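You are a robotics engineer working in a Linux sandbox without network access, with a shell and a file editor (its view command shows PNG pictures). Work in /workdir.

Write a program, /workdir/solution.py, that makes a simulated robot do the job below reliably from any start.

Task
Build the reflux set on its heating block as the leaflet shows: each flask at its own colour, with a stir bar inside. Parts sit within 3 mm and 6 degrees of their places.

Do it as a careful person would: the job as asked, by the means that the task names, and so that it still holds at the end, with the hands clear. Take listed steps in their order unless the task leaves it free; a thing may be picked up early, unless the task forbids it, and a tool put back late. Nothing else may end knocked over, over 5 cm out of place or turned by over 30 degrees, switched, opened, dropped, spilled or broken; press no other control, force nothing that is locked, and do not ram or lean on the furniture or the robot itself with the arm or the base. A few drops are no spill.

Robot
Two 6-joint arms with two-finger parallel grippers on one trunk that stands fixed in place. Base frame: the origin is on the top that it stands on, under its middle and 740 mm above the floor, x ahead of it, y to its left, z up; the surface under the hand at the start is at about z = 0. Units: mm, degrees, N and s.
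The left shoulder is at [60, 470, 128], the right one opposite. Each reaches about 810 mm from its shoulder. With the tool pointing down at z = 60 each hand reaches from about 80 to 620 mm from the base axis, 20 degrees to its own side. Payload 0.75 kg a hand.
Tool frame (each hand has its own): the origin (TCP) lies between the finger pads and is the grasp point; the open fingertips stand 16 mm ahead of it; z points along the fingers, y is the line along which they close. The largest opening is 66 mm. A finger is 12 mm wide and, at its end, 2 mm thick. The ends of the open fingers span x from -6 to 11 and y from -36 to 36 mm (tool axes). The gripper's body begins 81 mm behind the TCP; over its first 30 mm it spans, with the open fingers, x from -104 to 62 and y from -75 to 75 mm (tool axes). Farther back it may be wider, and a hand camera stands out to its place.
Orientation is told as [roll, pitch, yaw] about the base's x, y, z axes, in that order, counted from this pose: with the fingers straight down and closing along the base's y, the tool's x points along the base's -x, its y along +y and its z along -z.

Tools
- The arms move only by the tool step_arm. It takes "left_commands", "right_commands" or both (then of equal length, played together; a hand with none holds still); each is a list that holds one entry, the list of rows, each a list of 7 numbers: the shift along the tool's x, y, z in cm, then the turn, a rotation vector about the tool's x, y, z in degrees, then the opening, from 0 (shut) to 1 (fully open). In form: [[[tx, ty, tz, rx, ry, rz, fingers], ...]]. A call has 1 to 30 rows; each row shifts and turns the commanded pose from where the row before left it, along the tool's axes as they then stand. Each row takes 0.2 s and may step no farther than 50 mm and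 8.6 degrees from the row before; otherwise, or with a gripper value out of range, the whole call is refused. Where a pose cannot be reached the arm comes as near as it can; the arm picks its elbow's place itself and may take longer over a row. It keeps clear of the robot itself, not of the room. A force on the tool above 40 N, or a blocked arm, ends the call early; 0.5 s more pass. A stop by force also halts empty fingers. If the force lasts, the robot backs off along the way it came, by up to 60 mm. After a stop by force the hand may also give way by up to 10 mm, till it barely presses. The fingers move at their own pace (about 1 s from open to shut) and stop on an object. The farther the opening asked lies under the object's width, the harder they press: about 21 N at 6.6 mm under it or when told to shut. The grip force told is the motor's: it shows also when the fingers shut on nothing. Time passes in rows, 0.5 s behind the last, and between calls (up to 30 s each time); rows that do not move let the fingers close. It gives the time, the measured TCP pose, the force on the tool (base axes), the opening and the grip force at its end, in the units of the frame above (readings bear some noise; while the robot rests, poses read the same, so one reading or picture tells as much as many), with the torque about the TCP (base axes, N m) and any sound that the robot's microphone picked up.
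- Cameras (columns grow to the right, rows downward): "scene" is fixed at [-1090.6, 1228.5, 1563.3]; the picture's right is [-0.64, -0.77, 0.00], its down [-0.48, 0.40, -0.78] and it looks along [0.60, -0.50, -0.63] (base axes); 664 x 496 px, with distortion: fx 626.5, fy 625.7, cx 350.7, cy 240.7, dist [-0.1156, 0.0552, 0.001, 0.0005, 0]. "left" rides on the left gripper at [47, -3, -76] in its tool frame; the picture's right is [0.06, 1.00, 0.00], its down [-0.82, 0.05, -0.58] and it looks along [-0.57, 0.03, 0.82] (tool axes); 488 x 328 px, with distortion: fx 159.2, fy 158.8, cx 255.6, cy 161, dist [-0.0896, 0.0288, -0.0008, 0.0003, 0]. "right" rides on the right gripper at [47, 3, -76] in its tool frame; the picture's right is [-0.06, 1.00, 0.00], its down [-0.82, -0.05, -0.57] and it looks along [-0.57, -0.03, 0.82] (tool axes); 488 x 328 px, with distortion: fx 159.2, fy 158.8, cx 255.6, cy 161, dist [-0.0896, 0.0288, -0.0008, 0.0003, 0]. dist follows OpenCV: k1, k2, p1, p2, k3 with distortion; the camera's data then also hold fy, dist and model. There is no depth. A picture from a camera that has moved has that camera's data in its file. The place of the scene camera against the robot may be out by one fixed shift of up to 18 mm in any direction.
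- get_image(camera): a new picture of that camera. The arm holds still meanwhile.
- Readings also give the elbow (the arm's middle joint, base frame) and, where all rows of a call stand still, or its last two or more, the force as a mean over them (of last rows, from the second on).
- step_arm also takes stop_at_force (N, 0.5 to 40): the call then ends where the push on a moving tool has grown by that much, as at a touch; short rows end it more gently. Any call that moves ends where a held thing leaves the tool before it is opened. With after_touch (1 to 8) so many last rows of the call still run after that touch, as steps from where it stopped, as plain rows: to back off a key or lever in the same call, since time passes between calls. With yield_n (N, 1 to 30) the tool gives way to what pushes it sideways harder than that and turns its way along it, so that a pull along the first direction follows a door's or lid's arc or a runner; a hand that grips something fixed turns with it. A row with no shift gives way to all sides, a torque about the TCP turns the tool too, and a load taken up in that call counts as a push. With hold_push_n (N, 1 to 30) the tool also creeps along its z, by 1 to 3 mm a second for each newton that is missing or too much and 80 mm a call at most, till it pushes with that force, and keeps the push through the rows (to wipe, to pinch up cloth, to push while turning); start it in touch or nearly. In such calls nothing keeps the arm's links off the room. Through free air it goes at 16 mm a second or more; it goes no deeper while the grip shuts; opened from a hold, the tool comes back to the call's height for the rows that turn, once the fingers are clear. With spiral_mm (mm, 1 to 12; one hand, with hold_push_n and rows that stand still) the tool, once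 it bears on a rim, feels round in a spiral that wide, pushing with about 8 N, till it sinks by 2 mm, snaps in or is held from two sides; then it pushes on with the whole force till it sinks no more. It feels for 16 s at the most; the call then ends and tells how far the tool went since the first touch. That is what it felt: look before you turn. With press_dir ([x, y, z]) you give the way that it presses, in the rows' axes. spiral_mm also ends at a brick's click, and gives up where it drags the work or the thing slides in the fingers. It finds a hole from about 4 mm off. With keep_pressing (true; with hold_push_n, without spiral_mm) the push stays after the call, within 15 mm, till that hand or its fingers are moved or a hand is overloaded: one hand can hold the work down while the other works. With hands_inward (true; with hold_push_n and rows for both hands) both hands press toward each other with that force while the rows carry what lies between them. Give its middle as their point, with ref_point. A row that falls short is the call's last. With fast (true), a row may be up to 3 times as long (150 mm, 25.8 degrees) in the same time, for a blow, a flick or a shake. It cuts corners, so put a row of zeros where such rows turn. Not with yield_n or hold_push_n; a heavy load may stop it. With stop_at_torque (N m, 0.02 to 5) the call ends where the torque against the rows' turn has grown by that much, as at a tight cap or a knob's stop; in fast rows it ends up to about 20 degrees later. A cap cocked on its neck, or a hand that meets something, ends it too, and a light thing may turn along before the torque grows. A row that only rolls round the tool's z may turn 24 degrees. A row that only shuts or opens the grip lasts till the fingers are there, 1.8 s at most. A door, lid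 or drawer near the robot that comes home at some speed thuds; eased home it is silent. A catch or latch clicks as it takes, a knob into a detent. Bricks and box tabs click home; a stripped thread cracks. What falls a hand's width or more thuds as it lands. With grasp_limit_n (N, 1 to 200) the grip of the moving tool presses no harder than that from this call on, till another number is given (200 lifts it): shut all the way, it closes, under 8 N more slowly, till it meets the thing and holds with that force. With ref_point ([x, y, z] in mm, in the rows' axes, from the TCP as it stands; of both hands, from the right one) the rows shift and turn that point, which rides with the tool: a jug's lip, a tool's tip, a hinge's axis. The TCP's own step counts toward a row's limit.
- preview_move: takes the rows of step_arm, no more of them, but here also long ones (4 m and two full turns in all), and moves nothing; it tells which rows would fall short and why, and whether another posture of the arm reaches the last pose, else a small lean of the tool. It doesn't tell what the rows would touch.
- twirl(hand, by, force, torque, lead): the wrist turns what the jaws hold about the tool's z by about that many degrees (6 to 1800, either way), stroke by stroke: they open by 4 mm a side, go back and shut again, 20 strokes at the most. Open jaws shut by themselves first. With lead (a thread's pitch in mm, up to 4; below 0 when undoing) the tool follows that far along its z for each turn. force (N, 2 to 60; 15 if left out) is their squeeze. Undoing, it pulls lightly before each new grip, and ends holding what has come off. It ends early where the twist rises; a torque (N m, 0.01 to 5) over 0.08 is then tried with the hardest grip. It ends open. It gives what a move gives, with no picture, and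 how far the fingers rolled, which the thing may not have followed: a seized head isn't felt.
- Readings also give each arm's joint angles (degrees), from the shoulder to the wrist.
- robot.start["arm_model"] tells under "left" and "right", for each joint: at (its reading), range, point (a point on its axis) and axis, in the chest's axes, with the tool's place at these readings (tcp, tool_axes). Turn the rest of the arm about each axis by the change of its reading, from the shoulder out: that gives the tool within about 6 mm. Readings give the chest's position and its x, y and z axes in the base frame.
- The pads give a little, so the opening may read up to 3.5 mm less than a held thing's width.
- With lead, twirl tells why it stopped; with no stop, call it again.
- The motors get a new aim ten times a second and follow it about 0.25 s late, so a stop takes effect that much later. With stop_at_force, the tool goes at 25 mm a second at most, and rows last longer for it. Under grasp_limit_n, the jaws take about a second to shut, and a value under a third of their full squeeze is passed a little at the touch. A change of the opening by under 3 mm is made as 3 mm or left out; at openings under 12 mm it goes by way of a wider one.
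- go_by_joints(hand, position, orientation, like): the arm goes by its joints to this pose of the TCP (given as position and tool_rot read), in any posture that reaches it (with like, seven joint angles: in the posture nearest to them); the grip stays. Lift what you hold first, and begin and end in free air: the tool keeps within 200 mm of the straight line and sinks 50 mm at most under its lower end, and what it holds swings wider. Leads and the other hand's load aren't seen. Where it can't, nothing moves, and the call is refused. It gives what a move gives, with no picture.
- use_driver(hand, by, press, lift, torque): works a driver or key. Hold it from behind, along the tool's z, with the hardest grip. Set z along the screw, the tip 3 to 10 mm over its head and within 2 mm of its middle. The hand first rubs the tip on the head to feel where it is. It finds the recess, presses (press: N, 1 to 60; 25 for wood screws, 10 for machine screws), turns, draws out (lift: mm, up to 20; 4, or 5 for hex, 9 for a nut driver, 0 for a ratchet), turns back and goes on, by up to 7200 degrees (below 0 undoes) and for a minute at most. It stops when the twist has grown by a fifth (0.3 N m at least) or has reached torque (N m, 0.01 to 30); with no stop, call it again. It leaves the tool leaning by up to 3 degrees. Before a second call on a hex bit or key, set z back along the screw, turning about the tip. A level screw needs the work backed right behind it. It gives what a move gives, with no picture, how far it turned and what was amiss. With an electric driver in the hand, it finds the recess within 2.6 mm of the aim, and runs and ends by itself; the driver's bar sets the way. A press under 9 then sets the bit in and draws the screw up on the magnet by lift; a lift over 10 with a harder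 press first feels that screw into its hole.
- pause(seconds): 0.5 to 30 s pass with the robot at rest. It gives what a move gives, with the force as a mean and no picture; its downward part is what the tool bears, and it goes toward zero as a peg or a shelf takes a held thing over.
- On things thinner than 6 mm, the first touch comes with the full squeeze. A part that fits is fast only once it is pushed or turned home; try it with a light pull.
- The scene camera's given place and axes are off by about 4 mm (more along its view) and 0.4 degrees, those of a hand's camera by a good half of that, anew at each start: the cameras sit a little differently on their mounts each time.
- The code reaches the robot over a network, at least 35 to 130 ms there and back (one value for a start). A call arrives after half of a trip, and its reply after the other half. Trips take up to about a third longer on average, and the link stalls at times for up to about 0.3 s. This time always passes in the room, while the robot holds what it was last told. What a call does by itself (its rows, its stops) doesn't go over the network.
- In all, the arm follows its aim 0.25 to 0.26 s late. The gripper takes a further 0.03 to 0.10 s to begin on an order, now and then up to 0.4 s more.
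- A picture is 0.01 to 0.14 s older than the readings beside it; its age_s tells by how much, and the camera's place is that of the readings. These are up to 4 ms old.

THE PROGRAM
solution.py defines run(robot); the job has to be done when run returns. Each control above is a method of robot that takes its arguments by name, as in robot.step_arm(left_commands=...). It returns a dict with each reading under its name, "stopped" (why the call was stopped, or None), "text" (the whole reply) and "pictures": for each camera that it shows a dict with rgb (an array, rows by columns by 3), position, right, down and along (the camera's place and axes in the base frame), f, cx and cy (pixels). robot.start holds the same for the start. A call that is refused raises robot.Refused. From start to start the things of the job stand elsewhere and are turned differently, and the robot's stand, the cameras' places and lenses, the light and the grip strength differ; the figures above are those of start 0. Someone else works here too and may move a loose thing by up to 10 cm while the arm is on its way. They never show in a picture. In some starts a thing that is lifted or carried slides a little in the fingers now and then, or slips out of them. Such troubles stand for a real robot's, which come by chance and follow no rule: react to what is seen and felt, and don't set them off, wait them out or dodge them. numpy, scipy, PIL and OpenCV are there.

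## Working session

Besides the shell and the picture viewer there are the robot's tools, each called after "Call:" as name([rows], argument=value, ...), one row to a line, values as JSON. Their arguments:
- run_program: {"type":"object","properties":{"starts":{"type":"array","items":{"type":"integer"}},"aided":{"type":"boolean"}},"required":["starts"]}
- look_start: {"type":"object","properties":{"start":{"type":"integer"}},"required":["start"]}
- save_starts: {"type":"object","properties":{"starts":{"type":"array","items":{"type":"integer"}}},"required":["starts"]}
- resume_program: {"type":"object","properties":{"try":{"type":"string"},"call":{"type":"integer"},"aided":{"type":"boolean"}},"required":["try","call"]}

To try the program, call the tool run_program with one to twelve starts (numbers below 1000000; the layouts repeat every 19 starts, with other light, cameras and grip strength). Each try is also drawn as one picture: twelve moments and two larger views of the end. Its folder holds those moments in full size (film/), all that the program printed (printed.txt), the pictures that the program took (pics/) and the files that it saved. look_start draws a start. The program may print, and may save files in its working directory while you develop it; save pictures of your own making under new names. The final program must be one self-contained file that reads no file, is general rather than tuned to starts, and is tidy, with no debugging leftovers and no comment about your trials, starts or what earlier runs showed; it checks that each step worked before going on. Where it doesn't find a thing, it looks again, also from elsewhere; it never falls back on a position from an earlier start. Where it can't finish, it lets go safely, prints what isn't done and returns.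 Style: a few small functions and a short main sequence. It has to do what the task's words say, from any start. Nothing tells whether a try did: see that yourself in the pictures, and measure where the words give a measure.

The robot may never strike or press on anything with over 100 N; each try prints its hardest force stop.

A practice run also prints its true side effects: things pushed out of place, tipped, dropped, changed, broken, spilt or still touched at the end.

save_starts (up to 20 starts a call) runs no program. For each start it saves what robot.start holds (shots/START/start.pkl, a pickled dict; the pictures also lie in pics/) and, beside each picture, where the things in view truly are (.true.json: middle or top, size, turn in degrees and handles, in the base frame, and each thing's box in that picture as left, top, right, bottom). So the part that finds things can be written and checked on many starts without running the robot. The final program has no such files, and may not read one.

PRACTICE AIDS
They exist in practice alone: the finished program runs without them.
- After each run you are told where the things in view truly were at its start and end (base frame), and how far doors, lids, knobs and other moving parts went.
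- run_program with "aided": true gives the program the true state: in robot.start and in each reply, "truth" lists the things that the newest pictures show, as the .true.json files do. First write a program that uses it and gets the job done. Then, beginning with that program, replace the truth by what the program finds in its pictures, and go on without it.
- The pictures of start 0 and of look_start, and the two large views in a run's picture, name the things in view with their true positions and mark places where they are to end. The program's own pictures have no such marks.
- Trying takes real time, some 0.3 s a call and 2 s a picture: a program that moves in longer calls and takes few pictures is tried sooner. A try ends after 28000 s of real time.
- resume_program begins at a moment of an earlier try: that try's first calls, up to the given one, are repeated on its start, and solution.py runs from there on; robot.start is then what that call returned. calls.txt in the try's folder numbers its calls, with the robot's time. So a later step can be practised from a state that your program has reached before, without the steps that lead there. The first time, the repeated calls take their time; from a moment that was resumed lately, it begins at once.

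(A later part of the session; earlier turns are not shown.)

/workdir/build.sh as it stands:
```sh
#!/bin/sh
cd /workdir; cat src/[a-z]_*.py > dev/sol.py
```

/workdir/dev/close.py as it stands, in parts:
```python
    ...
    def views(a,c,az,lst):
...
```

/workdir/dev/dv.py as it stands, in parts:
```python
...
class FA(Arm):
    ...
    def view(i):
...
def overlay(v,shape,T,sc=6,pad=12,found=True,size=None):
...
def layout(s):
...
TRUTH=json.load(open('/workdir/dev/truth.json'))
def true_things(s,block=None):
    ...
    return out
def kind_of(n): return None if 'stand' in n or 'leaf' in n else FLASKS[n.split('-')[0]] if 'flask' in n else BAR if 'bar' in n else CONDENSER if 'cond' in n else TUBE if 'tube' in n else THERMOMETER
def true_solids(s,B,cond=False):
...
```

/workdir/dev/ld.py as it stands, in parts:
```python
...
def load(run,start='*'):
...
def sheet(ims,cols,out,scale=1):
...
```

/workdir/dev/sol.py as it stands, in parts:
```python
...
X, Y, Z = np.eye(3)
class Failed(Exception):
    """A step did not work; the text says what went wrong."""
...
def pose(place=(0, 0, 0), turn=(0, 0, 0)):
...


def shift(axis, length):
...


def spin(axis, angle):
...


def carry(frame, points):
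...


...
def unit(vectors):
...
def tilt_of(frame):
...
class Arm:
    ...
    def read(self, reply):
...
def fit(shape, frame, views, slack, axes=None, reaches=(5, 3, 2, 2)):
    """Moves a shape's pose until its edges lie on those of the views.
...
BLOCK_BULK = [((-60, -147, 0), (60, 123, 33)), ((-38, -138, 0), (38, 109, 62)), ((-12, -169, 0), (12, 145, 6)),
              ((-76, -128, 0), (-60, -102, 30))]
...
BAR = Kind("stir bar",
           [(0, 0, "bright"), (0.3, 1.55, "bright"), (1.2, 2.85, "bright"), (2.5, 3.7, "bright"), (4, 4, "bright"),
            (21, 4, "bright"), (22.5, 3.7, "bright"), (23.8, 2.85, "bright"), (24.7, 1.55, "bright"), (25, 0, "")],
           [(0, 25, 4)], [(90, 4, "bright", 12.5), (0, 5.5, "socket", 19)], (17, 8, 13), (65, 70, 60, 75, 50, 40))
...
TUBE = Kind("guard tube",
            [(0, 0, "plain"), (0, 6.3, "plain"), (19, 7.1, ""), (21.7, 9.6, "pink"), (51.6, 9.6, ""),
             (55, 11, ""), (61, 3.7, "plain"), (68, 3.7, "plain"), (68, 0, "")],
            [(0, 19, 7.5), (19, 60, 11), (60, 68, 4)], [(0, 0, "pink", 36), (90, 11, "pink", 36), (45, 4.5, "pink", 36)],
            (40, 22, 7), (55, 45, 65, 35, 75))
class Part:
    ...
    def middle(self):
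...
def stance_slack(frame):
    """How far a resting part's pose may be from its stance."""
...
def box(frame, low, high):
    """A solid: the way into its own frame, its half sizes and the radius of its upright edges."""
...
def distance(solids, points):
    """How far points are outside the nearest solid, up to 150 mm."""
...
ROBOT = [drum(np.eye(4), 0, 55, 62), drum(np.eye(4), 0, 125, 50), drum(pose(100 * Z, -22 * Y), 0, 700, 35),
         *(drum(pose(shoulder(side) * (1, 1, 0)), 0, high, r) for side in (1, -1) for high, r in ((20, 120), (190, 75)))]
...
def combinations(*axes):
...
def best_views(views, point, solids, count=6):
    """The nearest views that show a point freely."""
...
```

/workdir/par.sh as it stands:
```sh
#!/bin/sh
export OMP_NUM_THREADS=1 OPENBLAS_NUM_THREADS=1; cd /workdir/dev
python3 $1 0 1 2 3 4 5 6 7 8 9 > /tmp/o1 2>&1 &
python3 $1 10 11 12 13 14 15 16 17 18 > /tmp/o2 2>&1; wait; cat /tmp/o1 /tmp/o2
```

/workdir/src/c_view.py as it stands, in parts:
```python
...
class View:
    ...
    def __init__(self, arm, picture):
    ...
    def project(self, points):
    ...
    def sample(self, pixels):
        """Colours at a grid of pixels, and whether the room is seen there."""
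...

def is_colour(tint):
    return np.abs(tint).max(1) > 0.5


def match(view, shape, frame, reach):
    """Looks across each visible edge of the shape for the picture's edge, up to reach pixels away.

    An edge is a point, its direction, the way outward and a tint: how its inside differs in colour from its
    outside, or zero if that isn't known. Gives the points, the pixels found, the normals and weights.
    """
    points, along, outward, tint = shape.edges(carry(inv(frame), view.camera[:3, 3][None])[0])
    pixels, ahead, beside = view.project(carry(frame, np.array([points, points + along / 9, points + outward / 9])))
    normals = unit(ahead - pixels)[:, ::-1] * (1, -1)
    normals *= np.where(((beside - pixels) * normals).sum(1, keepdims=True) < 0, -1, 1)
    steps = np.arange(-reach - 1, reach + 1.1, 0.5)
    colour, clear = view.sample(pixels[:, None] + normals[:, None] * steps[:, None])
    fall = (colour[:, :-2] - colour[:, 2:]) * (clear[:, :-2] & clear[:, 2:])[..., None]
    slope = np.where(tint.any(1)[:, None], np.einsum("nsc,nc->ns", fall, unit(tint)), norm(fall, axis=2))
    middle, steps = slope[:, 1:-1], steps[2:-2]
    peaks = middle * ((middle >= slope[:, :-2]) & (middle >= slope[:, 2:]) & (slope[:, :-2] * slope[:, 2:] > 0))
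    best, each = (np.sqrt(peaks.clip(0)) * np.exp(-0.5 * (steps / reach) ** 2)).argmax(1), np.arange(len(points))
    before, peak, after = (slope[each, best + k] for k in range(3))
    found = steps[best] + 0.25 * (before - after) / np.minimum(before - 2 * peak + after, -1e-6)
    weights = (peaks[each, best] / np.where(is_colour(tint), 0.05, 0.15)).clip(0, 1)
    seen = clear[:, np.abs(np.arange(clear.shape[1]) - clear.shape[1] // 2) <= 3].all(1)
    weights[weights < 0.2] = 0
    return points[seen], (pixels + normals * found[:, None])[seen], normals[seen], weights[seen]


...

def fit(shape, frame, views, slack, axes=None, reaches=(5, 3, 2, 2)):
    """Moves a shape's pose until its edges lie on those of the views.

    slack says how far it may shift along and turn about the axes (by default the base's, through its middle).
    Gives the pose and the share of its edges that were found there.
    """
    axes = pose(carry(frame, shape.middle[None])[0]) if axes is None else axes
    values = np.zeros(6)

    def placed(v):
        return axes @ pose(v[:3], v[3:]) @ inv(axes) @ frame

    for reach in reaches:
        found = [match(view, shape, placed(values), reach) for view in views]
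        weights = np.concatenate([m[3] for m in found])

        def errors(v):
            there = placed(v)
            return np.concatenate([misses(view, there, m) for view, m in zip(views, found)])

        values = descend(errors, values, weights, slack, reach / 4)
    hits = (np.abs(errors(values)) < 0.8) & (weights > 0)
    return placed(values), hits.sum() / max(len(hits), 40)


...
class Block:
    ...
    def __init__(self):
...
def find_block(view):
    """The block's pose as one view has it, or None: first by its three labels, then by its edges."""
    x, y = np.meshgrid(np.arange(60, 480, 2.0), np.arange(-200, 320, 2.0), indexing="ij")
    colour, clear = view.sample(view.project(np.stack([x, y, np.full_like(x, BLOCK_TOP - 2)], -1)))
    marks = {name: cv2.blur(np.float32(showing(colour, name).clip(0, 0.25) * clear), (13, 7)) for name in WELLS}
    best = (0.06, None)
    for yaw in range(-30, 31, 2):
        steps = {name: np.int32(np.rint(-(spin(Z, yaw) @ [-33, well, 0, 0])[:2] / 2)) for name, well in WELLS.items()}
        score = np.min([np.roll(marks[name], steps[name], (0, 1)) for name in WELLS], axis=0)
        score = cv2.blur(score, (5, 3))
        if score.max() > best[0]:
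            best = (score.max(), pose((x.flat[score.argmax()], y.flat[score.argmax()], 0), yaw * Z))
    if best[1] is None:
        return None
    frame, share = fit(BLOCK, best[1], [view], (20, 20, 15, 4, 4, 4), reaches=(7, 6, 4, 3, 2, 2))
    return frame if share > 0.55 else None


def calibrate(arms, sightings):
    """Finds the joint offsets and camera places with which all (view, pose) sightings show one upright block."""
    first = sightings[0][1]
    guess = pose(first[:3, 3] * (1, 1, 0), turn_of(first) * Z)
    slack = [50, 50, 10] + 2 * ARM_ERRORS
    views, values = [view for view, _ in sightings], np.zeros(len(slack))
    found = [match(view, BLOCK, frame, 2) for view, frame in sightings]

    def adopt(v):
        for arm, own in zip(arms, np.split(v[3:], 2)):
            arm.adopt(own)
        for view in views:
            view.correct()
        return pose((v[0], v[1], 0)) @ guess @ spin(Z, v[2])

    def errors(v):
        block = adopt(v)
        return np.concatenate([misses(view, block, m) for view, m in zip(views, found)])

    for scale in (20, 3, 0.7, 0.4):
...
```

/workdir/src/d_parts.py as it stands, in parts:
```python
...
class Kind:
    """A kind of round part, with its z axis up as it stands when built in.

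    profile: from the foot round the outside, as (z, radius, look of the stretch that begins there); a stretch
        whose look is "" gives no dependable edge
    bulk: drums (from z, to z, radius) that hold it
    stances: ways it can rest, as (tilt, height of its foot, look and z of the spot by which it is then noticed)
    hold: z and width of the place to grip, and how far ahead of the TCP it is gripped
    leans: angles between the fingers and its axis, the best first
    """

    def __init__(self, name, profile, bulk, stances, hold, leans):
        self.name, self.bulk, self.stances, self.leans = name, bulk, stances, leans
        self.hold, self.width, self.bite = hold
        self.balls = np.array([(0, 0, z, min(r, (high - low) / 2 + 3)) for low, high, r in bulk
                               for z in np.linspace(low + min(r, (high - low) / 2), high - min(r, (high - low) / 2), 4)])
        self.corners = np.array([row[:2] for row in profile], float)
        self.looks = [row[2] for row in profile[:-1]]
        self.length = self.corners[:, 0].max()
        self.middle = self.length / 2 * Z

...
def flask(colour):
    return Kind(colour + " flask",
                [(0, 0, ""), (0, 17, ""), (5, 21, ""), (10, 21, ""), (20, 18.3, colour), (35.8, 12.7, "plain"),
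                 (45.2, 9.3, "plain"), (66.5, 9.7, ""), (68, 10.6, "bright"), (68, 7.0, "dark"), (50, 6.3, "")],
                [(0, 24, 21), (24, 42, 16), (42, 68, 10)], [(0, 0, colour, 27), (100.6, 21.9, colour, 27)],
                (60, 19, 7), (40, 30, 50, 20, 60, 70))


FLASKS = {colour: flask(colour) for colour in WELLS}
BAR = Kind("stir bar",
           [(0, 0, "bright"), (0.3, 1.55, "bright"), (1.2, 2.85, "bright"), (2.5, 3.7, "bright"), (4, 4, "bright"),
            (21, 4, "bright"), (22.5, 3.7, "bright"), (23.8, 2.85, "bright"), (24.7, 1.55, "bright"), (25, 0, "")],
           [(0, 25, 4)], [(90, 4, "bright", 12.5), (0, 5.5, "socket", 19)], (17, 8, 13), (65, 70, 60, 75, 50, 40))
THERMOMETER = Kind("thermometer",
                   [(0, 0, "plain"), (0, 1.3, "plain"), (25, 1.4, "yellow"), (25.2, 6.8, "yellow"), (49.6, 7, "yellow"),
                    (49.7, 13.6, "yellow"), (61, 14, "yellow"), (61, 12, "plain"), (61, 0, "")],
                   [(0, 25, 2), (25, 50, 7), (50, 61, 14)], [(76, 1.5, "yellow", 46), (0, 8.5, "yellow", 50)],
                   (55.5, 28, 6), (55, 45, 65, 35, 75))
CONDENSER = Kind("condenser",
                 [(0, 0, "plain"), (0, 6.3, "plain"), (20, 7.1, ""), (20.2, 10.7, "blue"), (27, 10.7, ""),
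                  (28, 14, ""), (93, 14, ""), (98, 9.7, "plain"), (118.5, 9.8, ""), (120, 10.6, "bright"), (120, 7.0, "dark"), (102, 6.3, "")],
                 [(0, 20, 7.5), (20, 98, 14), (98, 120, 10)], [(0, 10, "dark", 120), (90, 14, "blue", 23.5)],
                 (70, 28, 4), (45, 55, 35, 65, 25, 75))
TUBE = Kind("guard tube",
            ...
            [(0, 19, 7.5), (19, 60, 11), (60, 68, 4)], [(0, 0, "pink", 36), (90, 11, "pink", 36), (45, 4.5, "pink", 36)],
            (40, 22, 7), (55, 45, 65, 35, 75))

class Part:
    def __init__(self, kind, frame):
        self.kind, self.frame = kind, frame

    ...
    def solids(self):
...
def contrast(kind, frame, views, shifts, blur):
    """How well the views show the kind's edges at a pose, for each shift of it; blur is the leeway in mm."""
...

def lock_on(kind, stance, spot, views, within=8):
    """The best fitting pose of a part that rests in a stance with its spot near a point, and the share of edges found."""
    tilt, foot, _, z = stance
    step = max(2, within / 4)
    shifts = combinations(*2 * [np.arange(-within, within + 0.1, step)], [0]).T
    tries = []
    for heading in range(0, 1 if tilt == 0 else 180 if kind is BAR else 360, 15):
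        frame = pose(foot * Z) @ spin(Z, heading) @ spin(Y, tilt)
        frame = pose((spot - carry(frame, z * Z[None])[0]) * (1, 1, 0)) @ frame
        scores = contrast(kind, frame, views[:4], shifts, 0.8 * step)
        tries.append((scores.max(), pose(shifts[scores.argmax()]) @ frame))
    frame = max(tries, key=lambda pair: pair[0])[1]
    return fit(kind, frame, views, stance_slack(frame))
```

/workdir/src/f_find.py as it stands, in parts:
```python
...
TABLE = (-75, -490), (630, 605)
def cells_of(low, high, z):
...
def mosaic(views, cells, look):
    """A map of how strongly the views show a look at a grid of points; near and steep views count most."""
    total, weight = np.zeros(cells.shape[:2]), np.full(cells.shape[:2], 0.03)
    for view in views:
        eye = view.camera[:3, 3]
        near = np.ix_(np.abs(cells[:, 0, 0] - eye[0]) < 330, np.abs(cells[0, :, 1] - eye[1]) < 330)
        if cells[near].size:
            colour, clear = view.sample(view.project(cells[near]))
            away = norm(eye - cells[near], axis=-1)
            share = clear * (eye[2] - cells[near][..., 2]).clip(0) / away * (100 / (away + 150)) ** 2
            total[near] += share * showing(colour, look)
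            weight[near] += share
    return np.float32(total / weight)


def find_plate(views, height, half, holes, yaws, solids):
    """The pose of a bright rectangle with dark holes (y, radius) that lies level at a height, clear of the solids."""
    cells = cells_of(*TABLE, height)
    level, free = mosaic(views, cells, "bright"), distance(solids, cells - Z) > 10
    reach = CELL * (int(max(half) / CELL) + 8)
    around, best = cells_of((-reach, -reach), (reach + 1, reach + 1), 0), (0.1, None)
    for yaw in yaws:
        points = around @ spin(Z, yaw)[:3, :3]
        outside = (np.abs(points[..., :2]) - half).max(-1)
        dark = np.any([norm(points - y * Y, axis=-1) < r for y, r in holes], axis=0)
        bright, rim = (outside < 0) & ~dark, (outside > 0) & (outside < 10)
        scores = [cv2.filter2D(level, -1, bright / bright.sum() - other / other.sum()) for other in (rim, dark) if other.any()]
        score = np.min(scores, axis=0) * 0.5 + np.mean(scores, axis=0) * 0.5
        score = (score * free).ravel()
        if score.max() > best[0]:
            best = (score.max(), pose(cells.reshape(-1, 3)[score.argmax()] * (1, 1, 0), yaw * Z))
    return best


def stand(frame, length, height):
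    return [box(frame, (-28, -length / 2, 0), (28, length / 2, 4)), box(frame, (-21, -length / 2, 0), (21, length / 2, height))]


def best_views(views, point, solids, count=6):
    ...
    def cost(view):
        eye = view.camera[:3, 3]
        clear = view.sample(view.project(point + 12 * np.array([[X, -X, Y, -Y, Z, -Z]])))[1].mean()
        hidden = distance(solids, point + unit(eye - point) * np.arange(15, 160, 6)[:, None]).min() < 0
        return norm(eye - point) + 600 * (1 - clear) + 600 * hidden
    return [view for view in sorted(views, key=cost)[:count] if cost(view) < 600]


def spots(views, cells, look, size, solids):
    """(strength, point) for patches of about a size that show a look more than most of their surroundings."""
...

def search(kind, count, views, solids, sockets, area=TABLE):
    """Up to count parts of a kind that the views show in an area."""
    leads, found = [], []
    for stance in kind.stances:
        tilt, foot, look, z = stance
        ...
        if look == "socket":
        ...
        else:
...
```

```bash
cd /workdir/dev; python3 - <<'E'
import json
T=json.load(open('truth.json'))
for s in('3','4','12'): print([(t['centre'],t['yaw'],t['tilt']) for t in T[s] if 'therm' in t['name']])
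E
cat > t3.py <<'E'
from dv import *
o=[]
for s,k,f in((2,BAR,lambda F:F[2,3]>10),(6,BAR,lambda F:F[2,3]>10),(17,BAR,lambda F:F[2,3]>10),(8,TUBE,lambda F:F[2,3]<20),(15,TUBE,lambda F:F[2,3]<20),(17,TUBE,lambda F:F[2,3]<30)):
    L=layout(s);V=L['V'];B=L['block'];S=true_solids(s,B,True)
    F=[F for n,F in true_things(s,B) if kind_of(n) is k and f(F)][0]@shift(Z,-k.length/2)
    near=best_views(V,carry(F,k.middle[None]*1.4)[0],S);G,q=fit(k,F,near,stance_slack(F));print(s,len(near),q,G[:3,3]-F[:3,3],G[:3,2])
    for v in near[:4]: o+=[overlay(v,k,G,size=190,pad=6,found=None),overlay(v,k,G,size=190,pad=6,found=False)]
sheet(o,8,'/workdir/v/a.png')
E
python3 t3.py
```

```text
[([198.0, -103.0, 9.0], -85.0, 77)]
[([302.0, -378.0, 9.0], -164.0, 77)]
[([212.0, -291.0, 39.0], 163.0, 2)]
2 6 0.3089887640449438 [-0.97  1.02 -1.37] [-0.  0.  1.]
6 6 0.2459016393442623 [-0.8   1.84 -0.11] [0. 0. 1.]
17 6 0.10734463276836158 [ 1.32 -0.77  1.23] [-0.  0.  1.]
8 6 0.4703476482617587 [-4.52  2.19 -1.85] [ 0.98  0.18 -0.01]
15 6 0.3292929292929293 [0.62 1.72 1.43] [-1.   -0.07 -0.02]
17 6 0.2706552706552707 [-0.63 -0.05 -5.34] [0.54 0.43 0.72]
```

View /workdir/v/a.png

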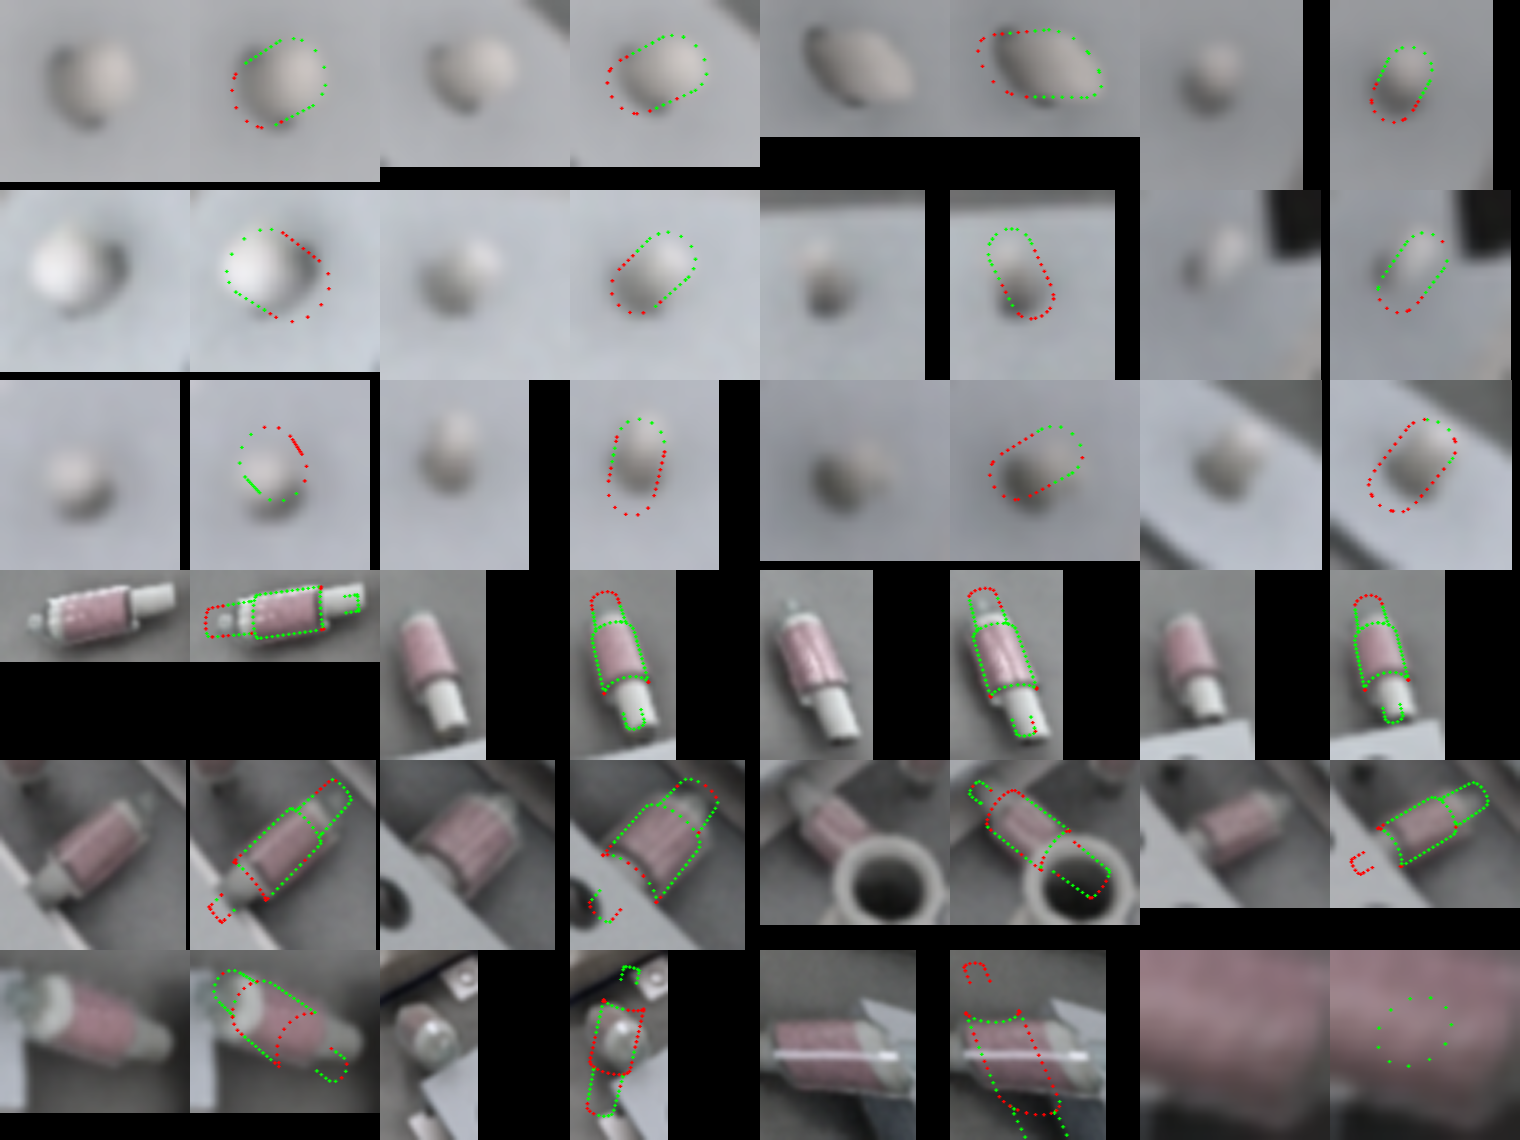

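```bash
cd /workdir
python3 - <<'E'
p='/workdir/src/c_view.py';s=open(p).read()
s=s.replace('''def match(view, shape, frame, reach):
    """Looks across each visible edge of the shape for the picture's edge, up to reach pixels away.
''','''def match(view, shape, frame, reach, solids=()):
    """Looks across each edge of the shape that no solid hides for the picture's edge, up to reach pixels away.
''')
s=s.replace('''    weights[weights < 0.2] = 0
''','''    seen &= ~view.hidden(carry(frame, points), solids)
    weights[weights < 0.2] = 0
''')
s=s.replace('''

def is_colour(tint):''','''
    def hidden(self, points, solids, beyond=0.5):
        sights = unit(self.camera[:3, 3] - points)[:, None] * (beyond + np.linspace(0, 11, 16)[:, None] ** 2)
        return distance(solids, points[:, None] + sights).min(1) < 0


def is_colour(tint):''')
s=s.replace("def fit(shape, frame, views, slack, axes=None, reaches=(5, 3, 2, 2)):","def fit(shape, frame, views, slack, solids=(), axes=None, reaches=(5, 3, 2, 2)):")
s=s.replace("found = [match(view, shape, placed(values), reach) for view in views]","found = [match(view, shape, placed(values), reach, solids) for view in views]")
s=s.replace('''    values = np.zeros(6)

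    def placed''','''    values, solids = np.zeros(6), [solid for solid in solids if distance([solid], frame[:3, 3]) < 149]

    def placed''')
open(p,'w').write(s)
p='/workdir/src/d_parts.py';s=open(p).read()
a=s.index('def lock_on')
s=s[:a]+'''def lock_on(kind, stance, spot, views, solids, within=8):
    """The best fitting pose of a part that rests in a stance with its spot near a point, and the share of edges found."""
    tilt, foot, _, z = stance
    step = max(2, within / 4)
    shifts = combinations(*2 * [np.arange(-within, within + 0.1, step)], [0]).T
    tries = []
    for heading in range(0, 1 if tilt == 0 else 180 if kind is BAR else 360, 15):
        frame = pose(foot * Z) @ spin(Z, heading) @ spin(Y, tilt)
        frame = pose((spot - carry(frame, z * Z[None])[0]) * (1, 1, 0)) @ frame
        scores = contrast(kind, frame, views[:4], shifts, 0.8 * step)
        tries.append((scores.max(), pose(shifts[scores.argmax()]) @ frame))
    frames = [frame for _, frame in sorted(tries, key=lambda pair: -pair[0])]
    reverse = [frame for frame in frames if frame[:2, 2] @ frames[0][:2, 2] < -0.3]
    return max((fit(kind, frame, views, stance_slack(frame), solids) for frame in frames[:1] + reverse[:1]), key=lambda pair: pair[1])
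'''
a=s.index('BAR = Kind');b=s.index('THERMOMETER = Kind')
s=s[:a]+s[a:b].replace('"bright")','BL)')+s[b:]
s=s.replace('BAR = Kind','import os;BL=os.environ.get("BL","plain")\nBAR = Kind')
open(p,'w').write(s)
p='/workdir/src/f_find.py';s=open(p).read()
s=s.replace('''        eye = view.camera[:3, 3]
        clear = view.sample(view.project(point + 12 * np.array([[X, -X, Y, -Y, Z, -Z]])))[1].mean()
        hidden = distance(solids, point + unit(eye - point) * np.arange(15, 160, 6)[:, None]).min() < 0
        return norm(eye - point) + 600 * (1 - clear) + 600 * hidden
    return [view for view in sorted(views, key=cost)[:count] if cost(view) < 600]
''','''        clear = view.sample(view.project(point + 12 * np.array([[X, -X, Y, -Y, Z, -Z]])))[1].mean()
        far = norm(view.camera[:3, 3] - point) + 600 * (1 - clear)
        return far if far > 500 else far + 500 * view.hidden(point[None], solids, 12)[0]
    costs = [cost(view) for view in views]
    return [views[k] for k in np.argsort(costs)[:count] if costs[k] < 500]
''')
a=s.index('def search')
s=s[:a]+'''def is_plugged(views, socket):
    level = mosaic(views, cells_of(socket - 10, socket + 11, socket[2]), "bright")
    return np.median(level) - level[3:6, 3:6].mean() < 0.25


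def search(kind, count, views, solids, sockets, area=TABLE):
    """Up to count parts of a kind that the views show in an area, clear of the solids, the surest first."""
    leads, found = [], []
    for stance in kind.stances:
        tilt, foot, look, z = stance
        if look == "socket":
            seen = [(0, socket) for socket in sockets if is_plugged(views, socket)]
        else:
            cells = cells_of(*area, foot + z * np.cos(np.radians(tilt)))
            seen = sorted(spots(views, cells, look, 10 if look == "dark" else kind.width, solids), key=lambda pair: -pair[0])
        leads += [(rank, stance, spot) for rank, (_, spot) in enumerate(seen[:count + (9 if tilt == 0 else 2)])]
    for rank, stance, spot in sorted(leads, key=lambda lead: lead[0]):
        if rank >= count and sum(part.share > 0.45 for part in found) >= count:
            break
        near = best_views(views, spot, solids)
        if len(near) > 1:
            part = Part(kind, *lock_on(kind, stance, spot, near, solids))
            rivals = [other for other in found if distance(other.solids(), part.middle) < 2]
            if all(part.share > other.share for other in rivals):
                found = [other for other in found if other not in rivals] + [part]
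    return sorted(found, key=lambda part: -part.share)
'''
open(p,'w').write(s)
p='/workdir/src/d_parts.py';s=open(p).read()
s=s.replace('''    def __init__(self, kind, frame):
        self.kind, self.frame = kind, frame''','''    def __init__(self, kind, frame, share=1):
        self.kind, self.frame, self.share = kind, frame, share''')
open(p,'w').write(s)
p='/workdir/dev/dv.py';s=open(p).read()
s=s.replace("if 'stand' in n or 'leaf' in n else","if 'stand' in n or 'leaf' in n or 'block' in n else")
open(p,'w').write(s)
E
./build.sh; cd dev; cat > t2.py <<'E'
from dv import *
import sys
for s in map(int,sys.argv[1:]):
    L=layout(s);V=L['V'];B=L['block'];T=true_things(s,B);D=dict(T);t=time.time();o=[]
    for k,cnt in [(THERMOMETER,1),(CONDENSER,3),(TUBE,3),(BAR,3)]:
        S=true_solids(s,B,k is not CONDENSER);so=carry(D['stir bar stand'],np.array([(0,y,7) for y in(-40,0,40)]))
        R=search(k,cnt,V,S,so);tr=[F[:3,3] for n,F in T if kind_of(n) is k];good={};bad=[]
        for p in R:
            d=[norm(p.middle-x) for x in tr];i=np.argmin(d)
            if d[i]<4 and i not in good: good[i]='%d'%(p.share*100)+('/%d'%tilt_of(p.frame) if k is TUBE and tilt_of(p.frame)>9 else '')
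            else: bad.append('%d/%d%s'%(p.share*100,tilt_of(p.frame),'*%.0f'%d[i] if d[i]<25 else ''))
        o.append(k.name[:3]+' '+' '.join(good.get(i,'MISS') for i in range(len(tr)))+' ['+' '.join(bad[:1])+']')
    print(s,' | '.join(o),'%.0fs'%(time.time()-t),flush=True)
E
../par.sh t2.py
```

```text
0 the 62 [9/0] | con 68 64 65 [31/89] | gua 53 65 48 [22/89] | sti 88 90 89 [] 14s
1 the 58 [7/0] | con 56 60 72 [33/90] | gua 56 48 49 [22/89*25] | sti 88 94 86 [] 14s
2 the 66 [11/0] | con 60 67 67 [27/90] | gua 53 65 56 [] | sti 64 95 96 [39/89] 13s
3 the 57 MISS [11/0] | con 68 65 58 [30/90] | gua 52 44 66 [25/39] | sti 80 90 92 [] 13s
4 the 66 MISS [11/0] | con 56 61 49 [30/90] | gua 43 52 42 [25/47] | sti 77 88 77 [] 17s
5 the 66 [4/0] | con 60 70 70 [31/89] | gua 54 61 55 [] | sti 89 94 94 [] 14s
6 the 64 [6/0] | con 65 73 66 [31/89] | gua 60 54 48 [19/89*24] | sti 93 63 83 [47/90] 17s
7 the 66 [10/0] | con 69 73 66 [24/89] | gua 52 51 56 [25/90] | sti MISS 88 86 [42/89] 19s
8 the 68 [11/0] | con 61 70 76 [33/89] | gua MISS 60 64 [62/90*4] | sti 88 87 94 [] 12s
9 the 64 [11/0] | con 66 74 75 [33/89] | gua 57 51 51 [21/89*24] | sti 88 88 83 [] 12s
10 the 64 [9/0] | con 68 63 69 [28/90] | gua 61 61 39 [31/45] | sti 94 93 78 [] 15s
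11 the 62 [10/0] | con 73 67 70 [29/89] | gua 65 60/90 57 [29/46*16] | sti 91 96 96 [] 13s
12 the 50 MISS [4/75] | con MISS 66 65 [48/90] | gua 55 46 42 [27/0] | sti 87 91 94 [] 16s
13 the 67 [8/0] | con 63 68 63 [26/89] | gua 72/91 45 57 [39/57*13] | sti 89 MISS 79 [50/89] 12s
14 the 60 [12/0] | con 66 68 66 [33/90] | gua 54 51 55 [16/90] | sti 87 86 83 [] 14s
15 the 66 [8/0] | con 65 65 64 [29/89] | gua 58 53/90 57 [29/43*19] | sti 62 81 93 [51/89] 15s
16 the 54 [11/0] | con 53 56 MISS [50/90] | gua 58/90 53 52 [26/47*25] | sti 85 81 89 [] 17s
17 the 64 [3/0] | con 68 63 65 [31/89] | gua 66/44 49 43 [28/0] | sti 89 88 MISS [53/90] 19s
18 the 69 [12/0] | con 71 65 67 [26/89] | gua 62 52 57 [23/89] | sti 92 91 96 [] 11s
```

```bash
cd /workdir/dev; cat > t3.py <<'E'
from dv import *
print({t['name'] for t in TRUTH['3']})
for s in (2,6,7,15,17,3,9):
    L=layout(s);V=L['V'];B=L['block'];S=true_solids(s,B,True);D=dict(true_things(s,B))
    o=[]
    for socket in carry(D['stir bar stand'],np.array([(0,y,7) for y in(-40,0,40)])):
        level = mosaic(V, cells_of(socket - 10, socket + 11, socket[2]), "bright");near=best_views(V,socket,S)
        F,q=lock_on(BAR,BAR.stances[1],socket,near,S)
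        o.append('%.2f q%.2f %s'%(np.median(level) - level[3:6, 3:6].mean(),q,(F[:3,3]-socket).round(1)))
    print(s,o)
E
python3 t3.py
```

```text
{'reflux leaflet', 'dial thermometer', 'seal ring', 'air condenser', 'guard tube', 'stir bar stand', 'condenser stand', 'green-banded flask', 'short stir bar', 'blue-banded flask', 'red-banded flask', 'guard tube stand'}
2 ['0.22 q0.64 [-0.2  1.6 -9.2]', '0.56 q0.46 [-1.3  1.2 -9.4]', '0.66 q0.34 [-0.9  1.8 -9.6]']
6 ['0.67 q0.35 [  1.1   1.  -10.7]', '0.23 q0.64 [ 0.4  1.3 -9.8]', '0.59 q0.36 [-0.5  2.4 -9.6]']
7 ['0.53 q0.47 [ -0.9   1.7 -10.9]', '0.29 q0.54 [ 0.3  1.2 -9.1]', '0.65 q0.35 [ 0.3  1.5 -9.3]']
15 ['0.19 q0.62 [-0.5  0.2 -8.5]', '0.51 q0.33 [-0.2  1.3 -7.9]', '0.57 q0.46 [ 0.1  1.2 -9.4]']
17 ['0.32 q0.60 [-0.8  1.  -9. ]', '0.72 q0.34 [-0.4  1.2 -7.8]', '0.76 q0.40 [-0.1  1.2 -8.6]']
3 ['0.54 q0.45 [ -0.2   1.1 -11.1]', '0.55 q0.37 [-0.   1.1 -8.3]', '0.60 q0.39 [ 0.2  1.  -7.6]']
9 ['0.75 q0.36 [-0.5  0.6 -4.4]', '0.80 q0.35 [-0.2  0.6 -8.8]', '0.85 q0.36 [-0.3  1.2 -9.4]']
```

```bash
cd /workdir; python3 - <<'E'
p='/workdir/src/d_parts.py';s=open(p).read()
s=s.replace('import os;BL=os.environ.get("BL","plain")\n','').replace('BL)','"plain")')
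s=s.replace('''    leans: angles between the fingers and its axis, the best first
''','''    leans: angles between the fingers and its axis, the best first
    sure: the share of its edges that has to be found for it to count as seen
''')
s=s.replace('''hold, leans):
        self.name, self.bulk, self.stances, self.leans = name, bulk, stances, leans''','''hold, leans, sure):
        self.name, self.bulk, self.stances, self.leans, self.sure = name, bulk, stances, leans, sure''')
s=s.replace("(40, 30, 50, 20, 60, 70))","(40, 30, 50, 20, 60, 70), 0.45)")
s=s.replace("(65, 70, 60, 75, 50, 40))","(65, 70, 60, 75, 50, 40), 0.5)")
s=s.replace("(55.5, 28, 6), (55, 45, 65, 35, 75))","(55.5, 28, 6), (55, 45, 65, 35, 75), 0.38)")
s=s.replace("(45, 55, 35, 65, 25, 75))","(45, 55, 35, 65, 25, 75), 0.4)")
s=s.replace("(40, 22, 7), (55, 45, 65, 35, 75))","(40, 22, 7), (55, 45, 65, 35, 75), 0.34)")
open(p,'w').write(s)
p='/workdir/src/f_find.py';s=open(p).read()
s=s.replace("level[3:6, 3:6].mean() < 0.25","level[3:6, 3:6].mean() < 0.42")
s=s.replace("sum(part.share > 0.45 for part in found) >= count","sum(part.share > 1.2 * kind.sure for part in found) >= count")
s=s.replace("            if all(part.share > other.share for other in rivals):","            if part.share > max([kind.sure] + [other.share for other in rivals]):")
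s=s.replace("    return sorted(found, key=lambda part: -part.share)","    return sorted(found, key=lambda part: -part.share)[:count]")
s=s.replace("def find_plate(views, height,","def find_plate(name, views, height,")
s=s.replace('''    return best


def stand(frame, length, height):
    return [box(frame, (-28, -length / 2, 0), (28, length / 2, 4)), box(frame, (-21, -length / 2, 0), (21, length / 2, height))]
''','''    if best[1] is None:
        raise Failed(f"the {name} was not found")
    return best[1]


def stand(frame, length, height):
    return [box(frame, (-28, -length / 2, 0), (28, length / 2, 4)), box(frame, (-21, -length / 2, 0), (21, length / 2, height))]


def find_fixtures(views, block):
    """Solids for the block, the leaflet and the three stands, and the holes of the stir bar stand."""
    solids = ROBOT + [box(block, *corners) for corners in BLOCK_BULK]
    leaflet = find_plate("leaflet", views, 9, (9, 210), [], range(-30, 31), solids + [box(block, (-700, -900, 0), (70, 900, 50))])
    solids.append(box(leaflet @ pose((-7, 0, 4), 29 * Y), (0, -214, -20), (150, 214, 300)))
    tubes = find_plate("guard tube stand", views, 34, (21, 94), [(-66, 7), (-22, 7), (22, 7)], range(0, 360, 2), solids)
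    solids += stand(tubes, 188, 34)
    bars = find_plate("stir bar stand", views, 14, (20, 66), [(-40, 5), (0, 5), (40, 5)], range(0, 180, 2), solids)
    solids += stand(bars, 132, 14)
    racked = [part.middle for part in search(CONDENSER, 3, views, solids, []) if tilt_of(part.frame) < 10]
    if len(racked) < 3:
        raise Failed("the condenser stand was not found")
    x, y, _ = max((a - b for a, b in product(racked, racked)), key=norm)
    solids += stand(pose(np.mean(racked, axis=0) * (1, 1, 0), np.degrees(np.arctan2(-x, y)) * Z), 177, 30)
    return solids, carry(bars, np.array([(0, y, 14) for y in (-40, 0, 40)]))
''')
s=s.replace("rank >= count and","rank >= count and")
s=s.replace("    leads, found = [], []\n","    leads, found = [], []\n")
open(p,'w').write(s)
E
./build.sh; cd dev; cat > t2.py <<'E'
from dv import *
import sys
for s in map(int,sys.argv[1:]):
    L=layout(s);V=L['V'];B=L['block'];T=true_things(s,B);D=dict(T);t=time.time();o=[]
    FX,so=find_fixtures(V,B);parts=[]
    for k,cnt in [*((f,1) for f in FLASKS.values()),(THERMOMETER,1),(CONDENSER,3),(TUBE,3),(BAR,3)]:
        R=search(k,cnt,V,FX+[x for p in parts for x in p.solids()],so);parts+=R;tr=[F[:3,3] for n,F in T if kind_of(n) is k]
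        d=[min(norm(p.middle-x) for x in tr) for p in R]
        o.append(k.name[:3]+' '+' '.join('%d%s'%(p.share*100,'' if e<4 else '!%.0f'%e) for p,e in zip(R,d))+' MISS'*(cnt-len(R)))
    pickle.dump((B,FX,so,[(p.kind.name,p.frame) for p in parts]),open(f'/workdir/dev/bench{s}.pk','wb'))
    print(s,' | '.join(o),'%.0fs'%(time.time()-t),flush=True)
E
../par.sh t2.py; mkdir -p bench; mv bench*.pk bench/; cp t2.py t_detect.py
```

```text
0 red 81 | blu 82 | gre 79 | the 62 | con 75 62 54!352 | gua 65 54 48 | sti 90 89 88 31s
1 red 73 | blu 71 | gre 79 | the 58 | con 81 61 53 | gua 56 52 49 | sti 94 88 86 27s
2 red 79 | blu 79 | gre 80 | the 66 | con 76 72 63 | gua 65 56 53 | sti 96 95 64 26s
3 red 78 | blu 82 | gre 82 | the 57 | con 75 68 56 | gua 66 52 45 | sti 92 90 80 26s
4 red 71 | blu 76 | gre 74 | the 66 | con 64 61 54 | gua 52 43 42 | sti 88 78 77 25s
5 red 82 | blu 80 | gre  MISS | the 66 | con 76 75 61 | gua 61 55 54 | sti 94 94 89 28s
6 red 78 | blu 79 | gre 78 | the 64 | con 79 76 67 | gua 60 54 48 | sti 93 83 70 35s
7 red 85 | blu 76 | gre 80 | the 66 | con 81 75 72 | gua 69 52 51 | sti 88 86 55 40s
8 red 72 | blu  MISS | gre 74 | the 68 | con 81 75 65 | gua 66 62!4 60 | sti 94 88 87 41s
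9 red  MISS | blu 84 | gre 83 | the 64 | con 83 78 70 | gua 57 51 51 | sti 88 88 83 35s
10 red 79 | blu 78 | gre 81 | the 63 | con 74 72 66 | gua 61 61 38 | sti 94 93 91 31s
11 red 71 | blu 78 | gre 75 | the 62 | con 78 77 71 | gua 65 60 57 | sti 96 96 91 26s
Traceback (most recent call last):
  File "/workdir/dev/t2.py", line 5, in <module>
    FX,so=find_fixtures(V,B);parts=[]
          ~~~~~~~~~~~~~^^^^^
  File "/workdir/dev/sol.py", line 749, in find_fixtures
    raise Failed("the condenser stand was not found")
sol.Failed: the condenser stand was not found
```

```bash
cd /workdir; ls; ls dev src; cat build.sh par.sh; wc -l src/*.py
```

```text
__pycache__
build.sh
dev
geo.py
lay.py
par.sh
pics
runs
shots
solution.py
src
start0
v
dev:
__pycache__
bench
blk.py
blk2.py
blkall.py
blocks.json
cal3.pkl
cam.py
close.py
dv.py
expl.py
fake.py
fit3.pkl
fitall.pkl
fric.py
kerr.py
kerr2.py
kin.py
ld.py
prof.py
rec.py
sol.py
t.py
t2.py
t3.py
t_detect.py
truth.json
tune.py
x1.py
x2.py

src:
a_core.py
b_arm.py
c_view.py
d_parts.py
e_plan.py
f_find.py
g_job.py
h_hands.py
#!/bin/sh
cd /workdir; cat src/[a-z]_*.py > dev/sol.py
#!/bin/sh
export OMP_NUM_THREADS=1 OPENBLAS_NUM_THREADS=1; cd /workdir/dev
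python3 $1 0 1 2 3 4 5 6 7 8 9 > /tmp/o1 2>&1 &
python3 $1 10 11 12 13 14 15 16 17 18 > /tmp/o2 2>&1; wait; cat /tmp/o1 /tmp/o2
   88 src/a_core.py
   96 src/b_arm.py
  227 src/c_view.py
  141 src/d_parts.py
  132 src/e_plan.py
  115 src/f_find.py
   67 src/g_job.py
  152 src/h_hands.py
 1018 total
```

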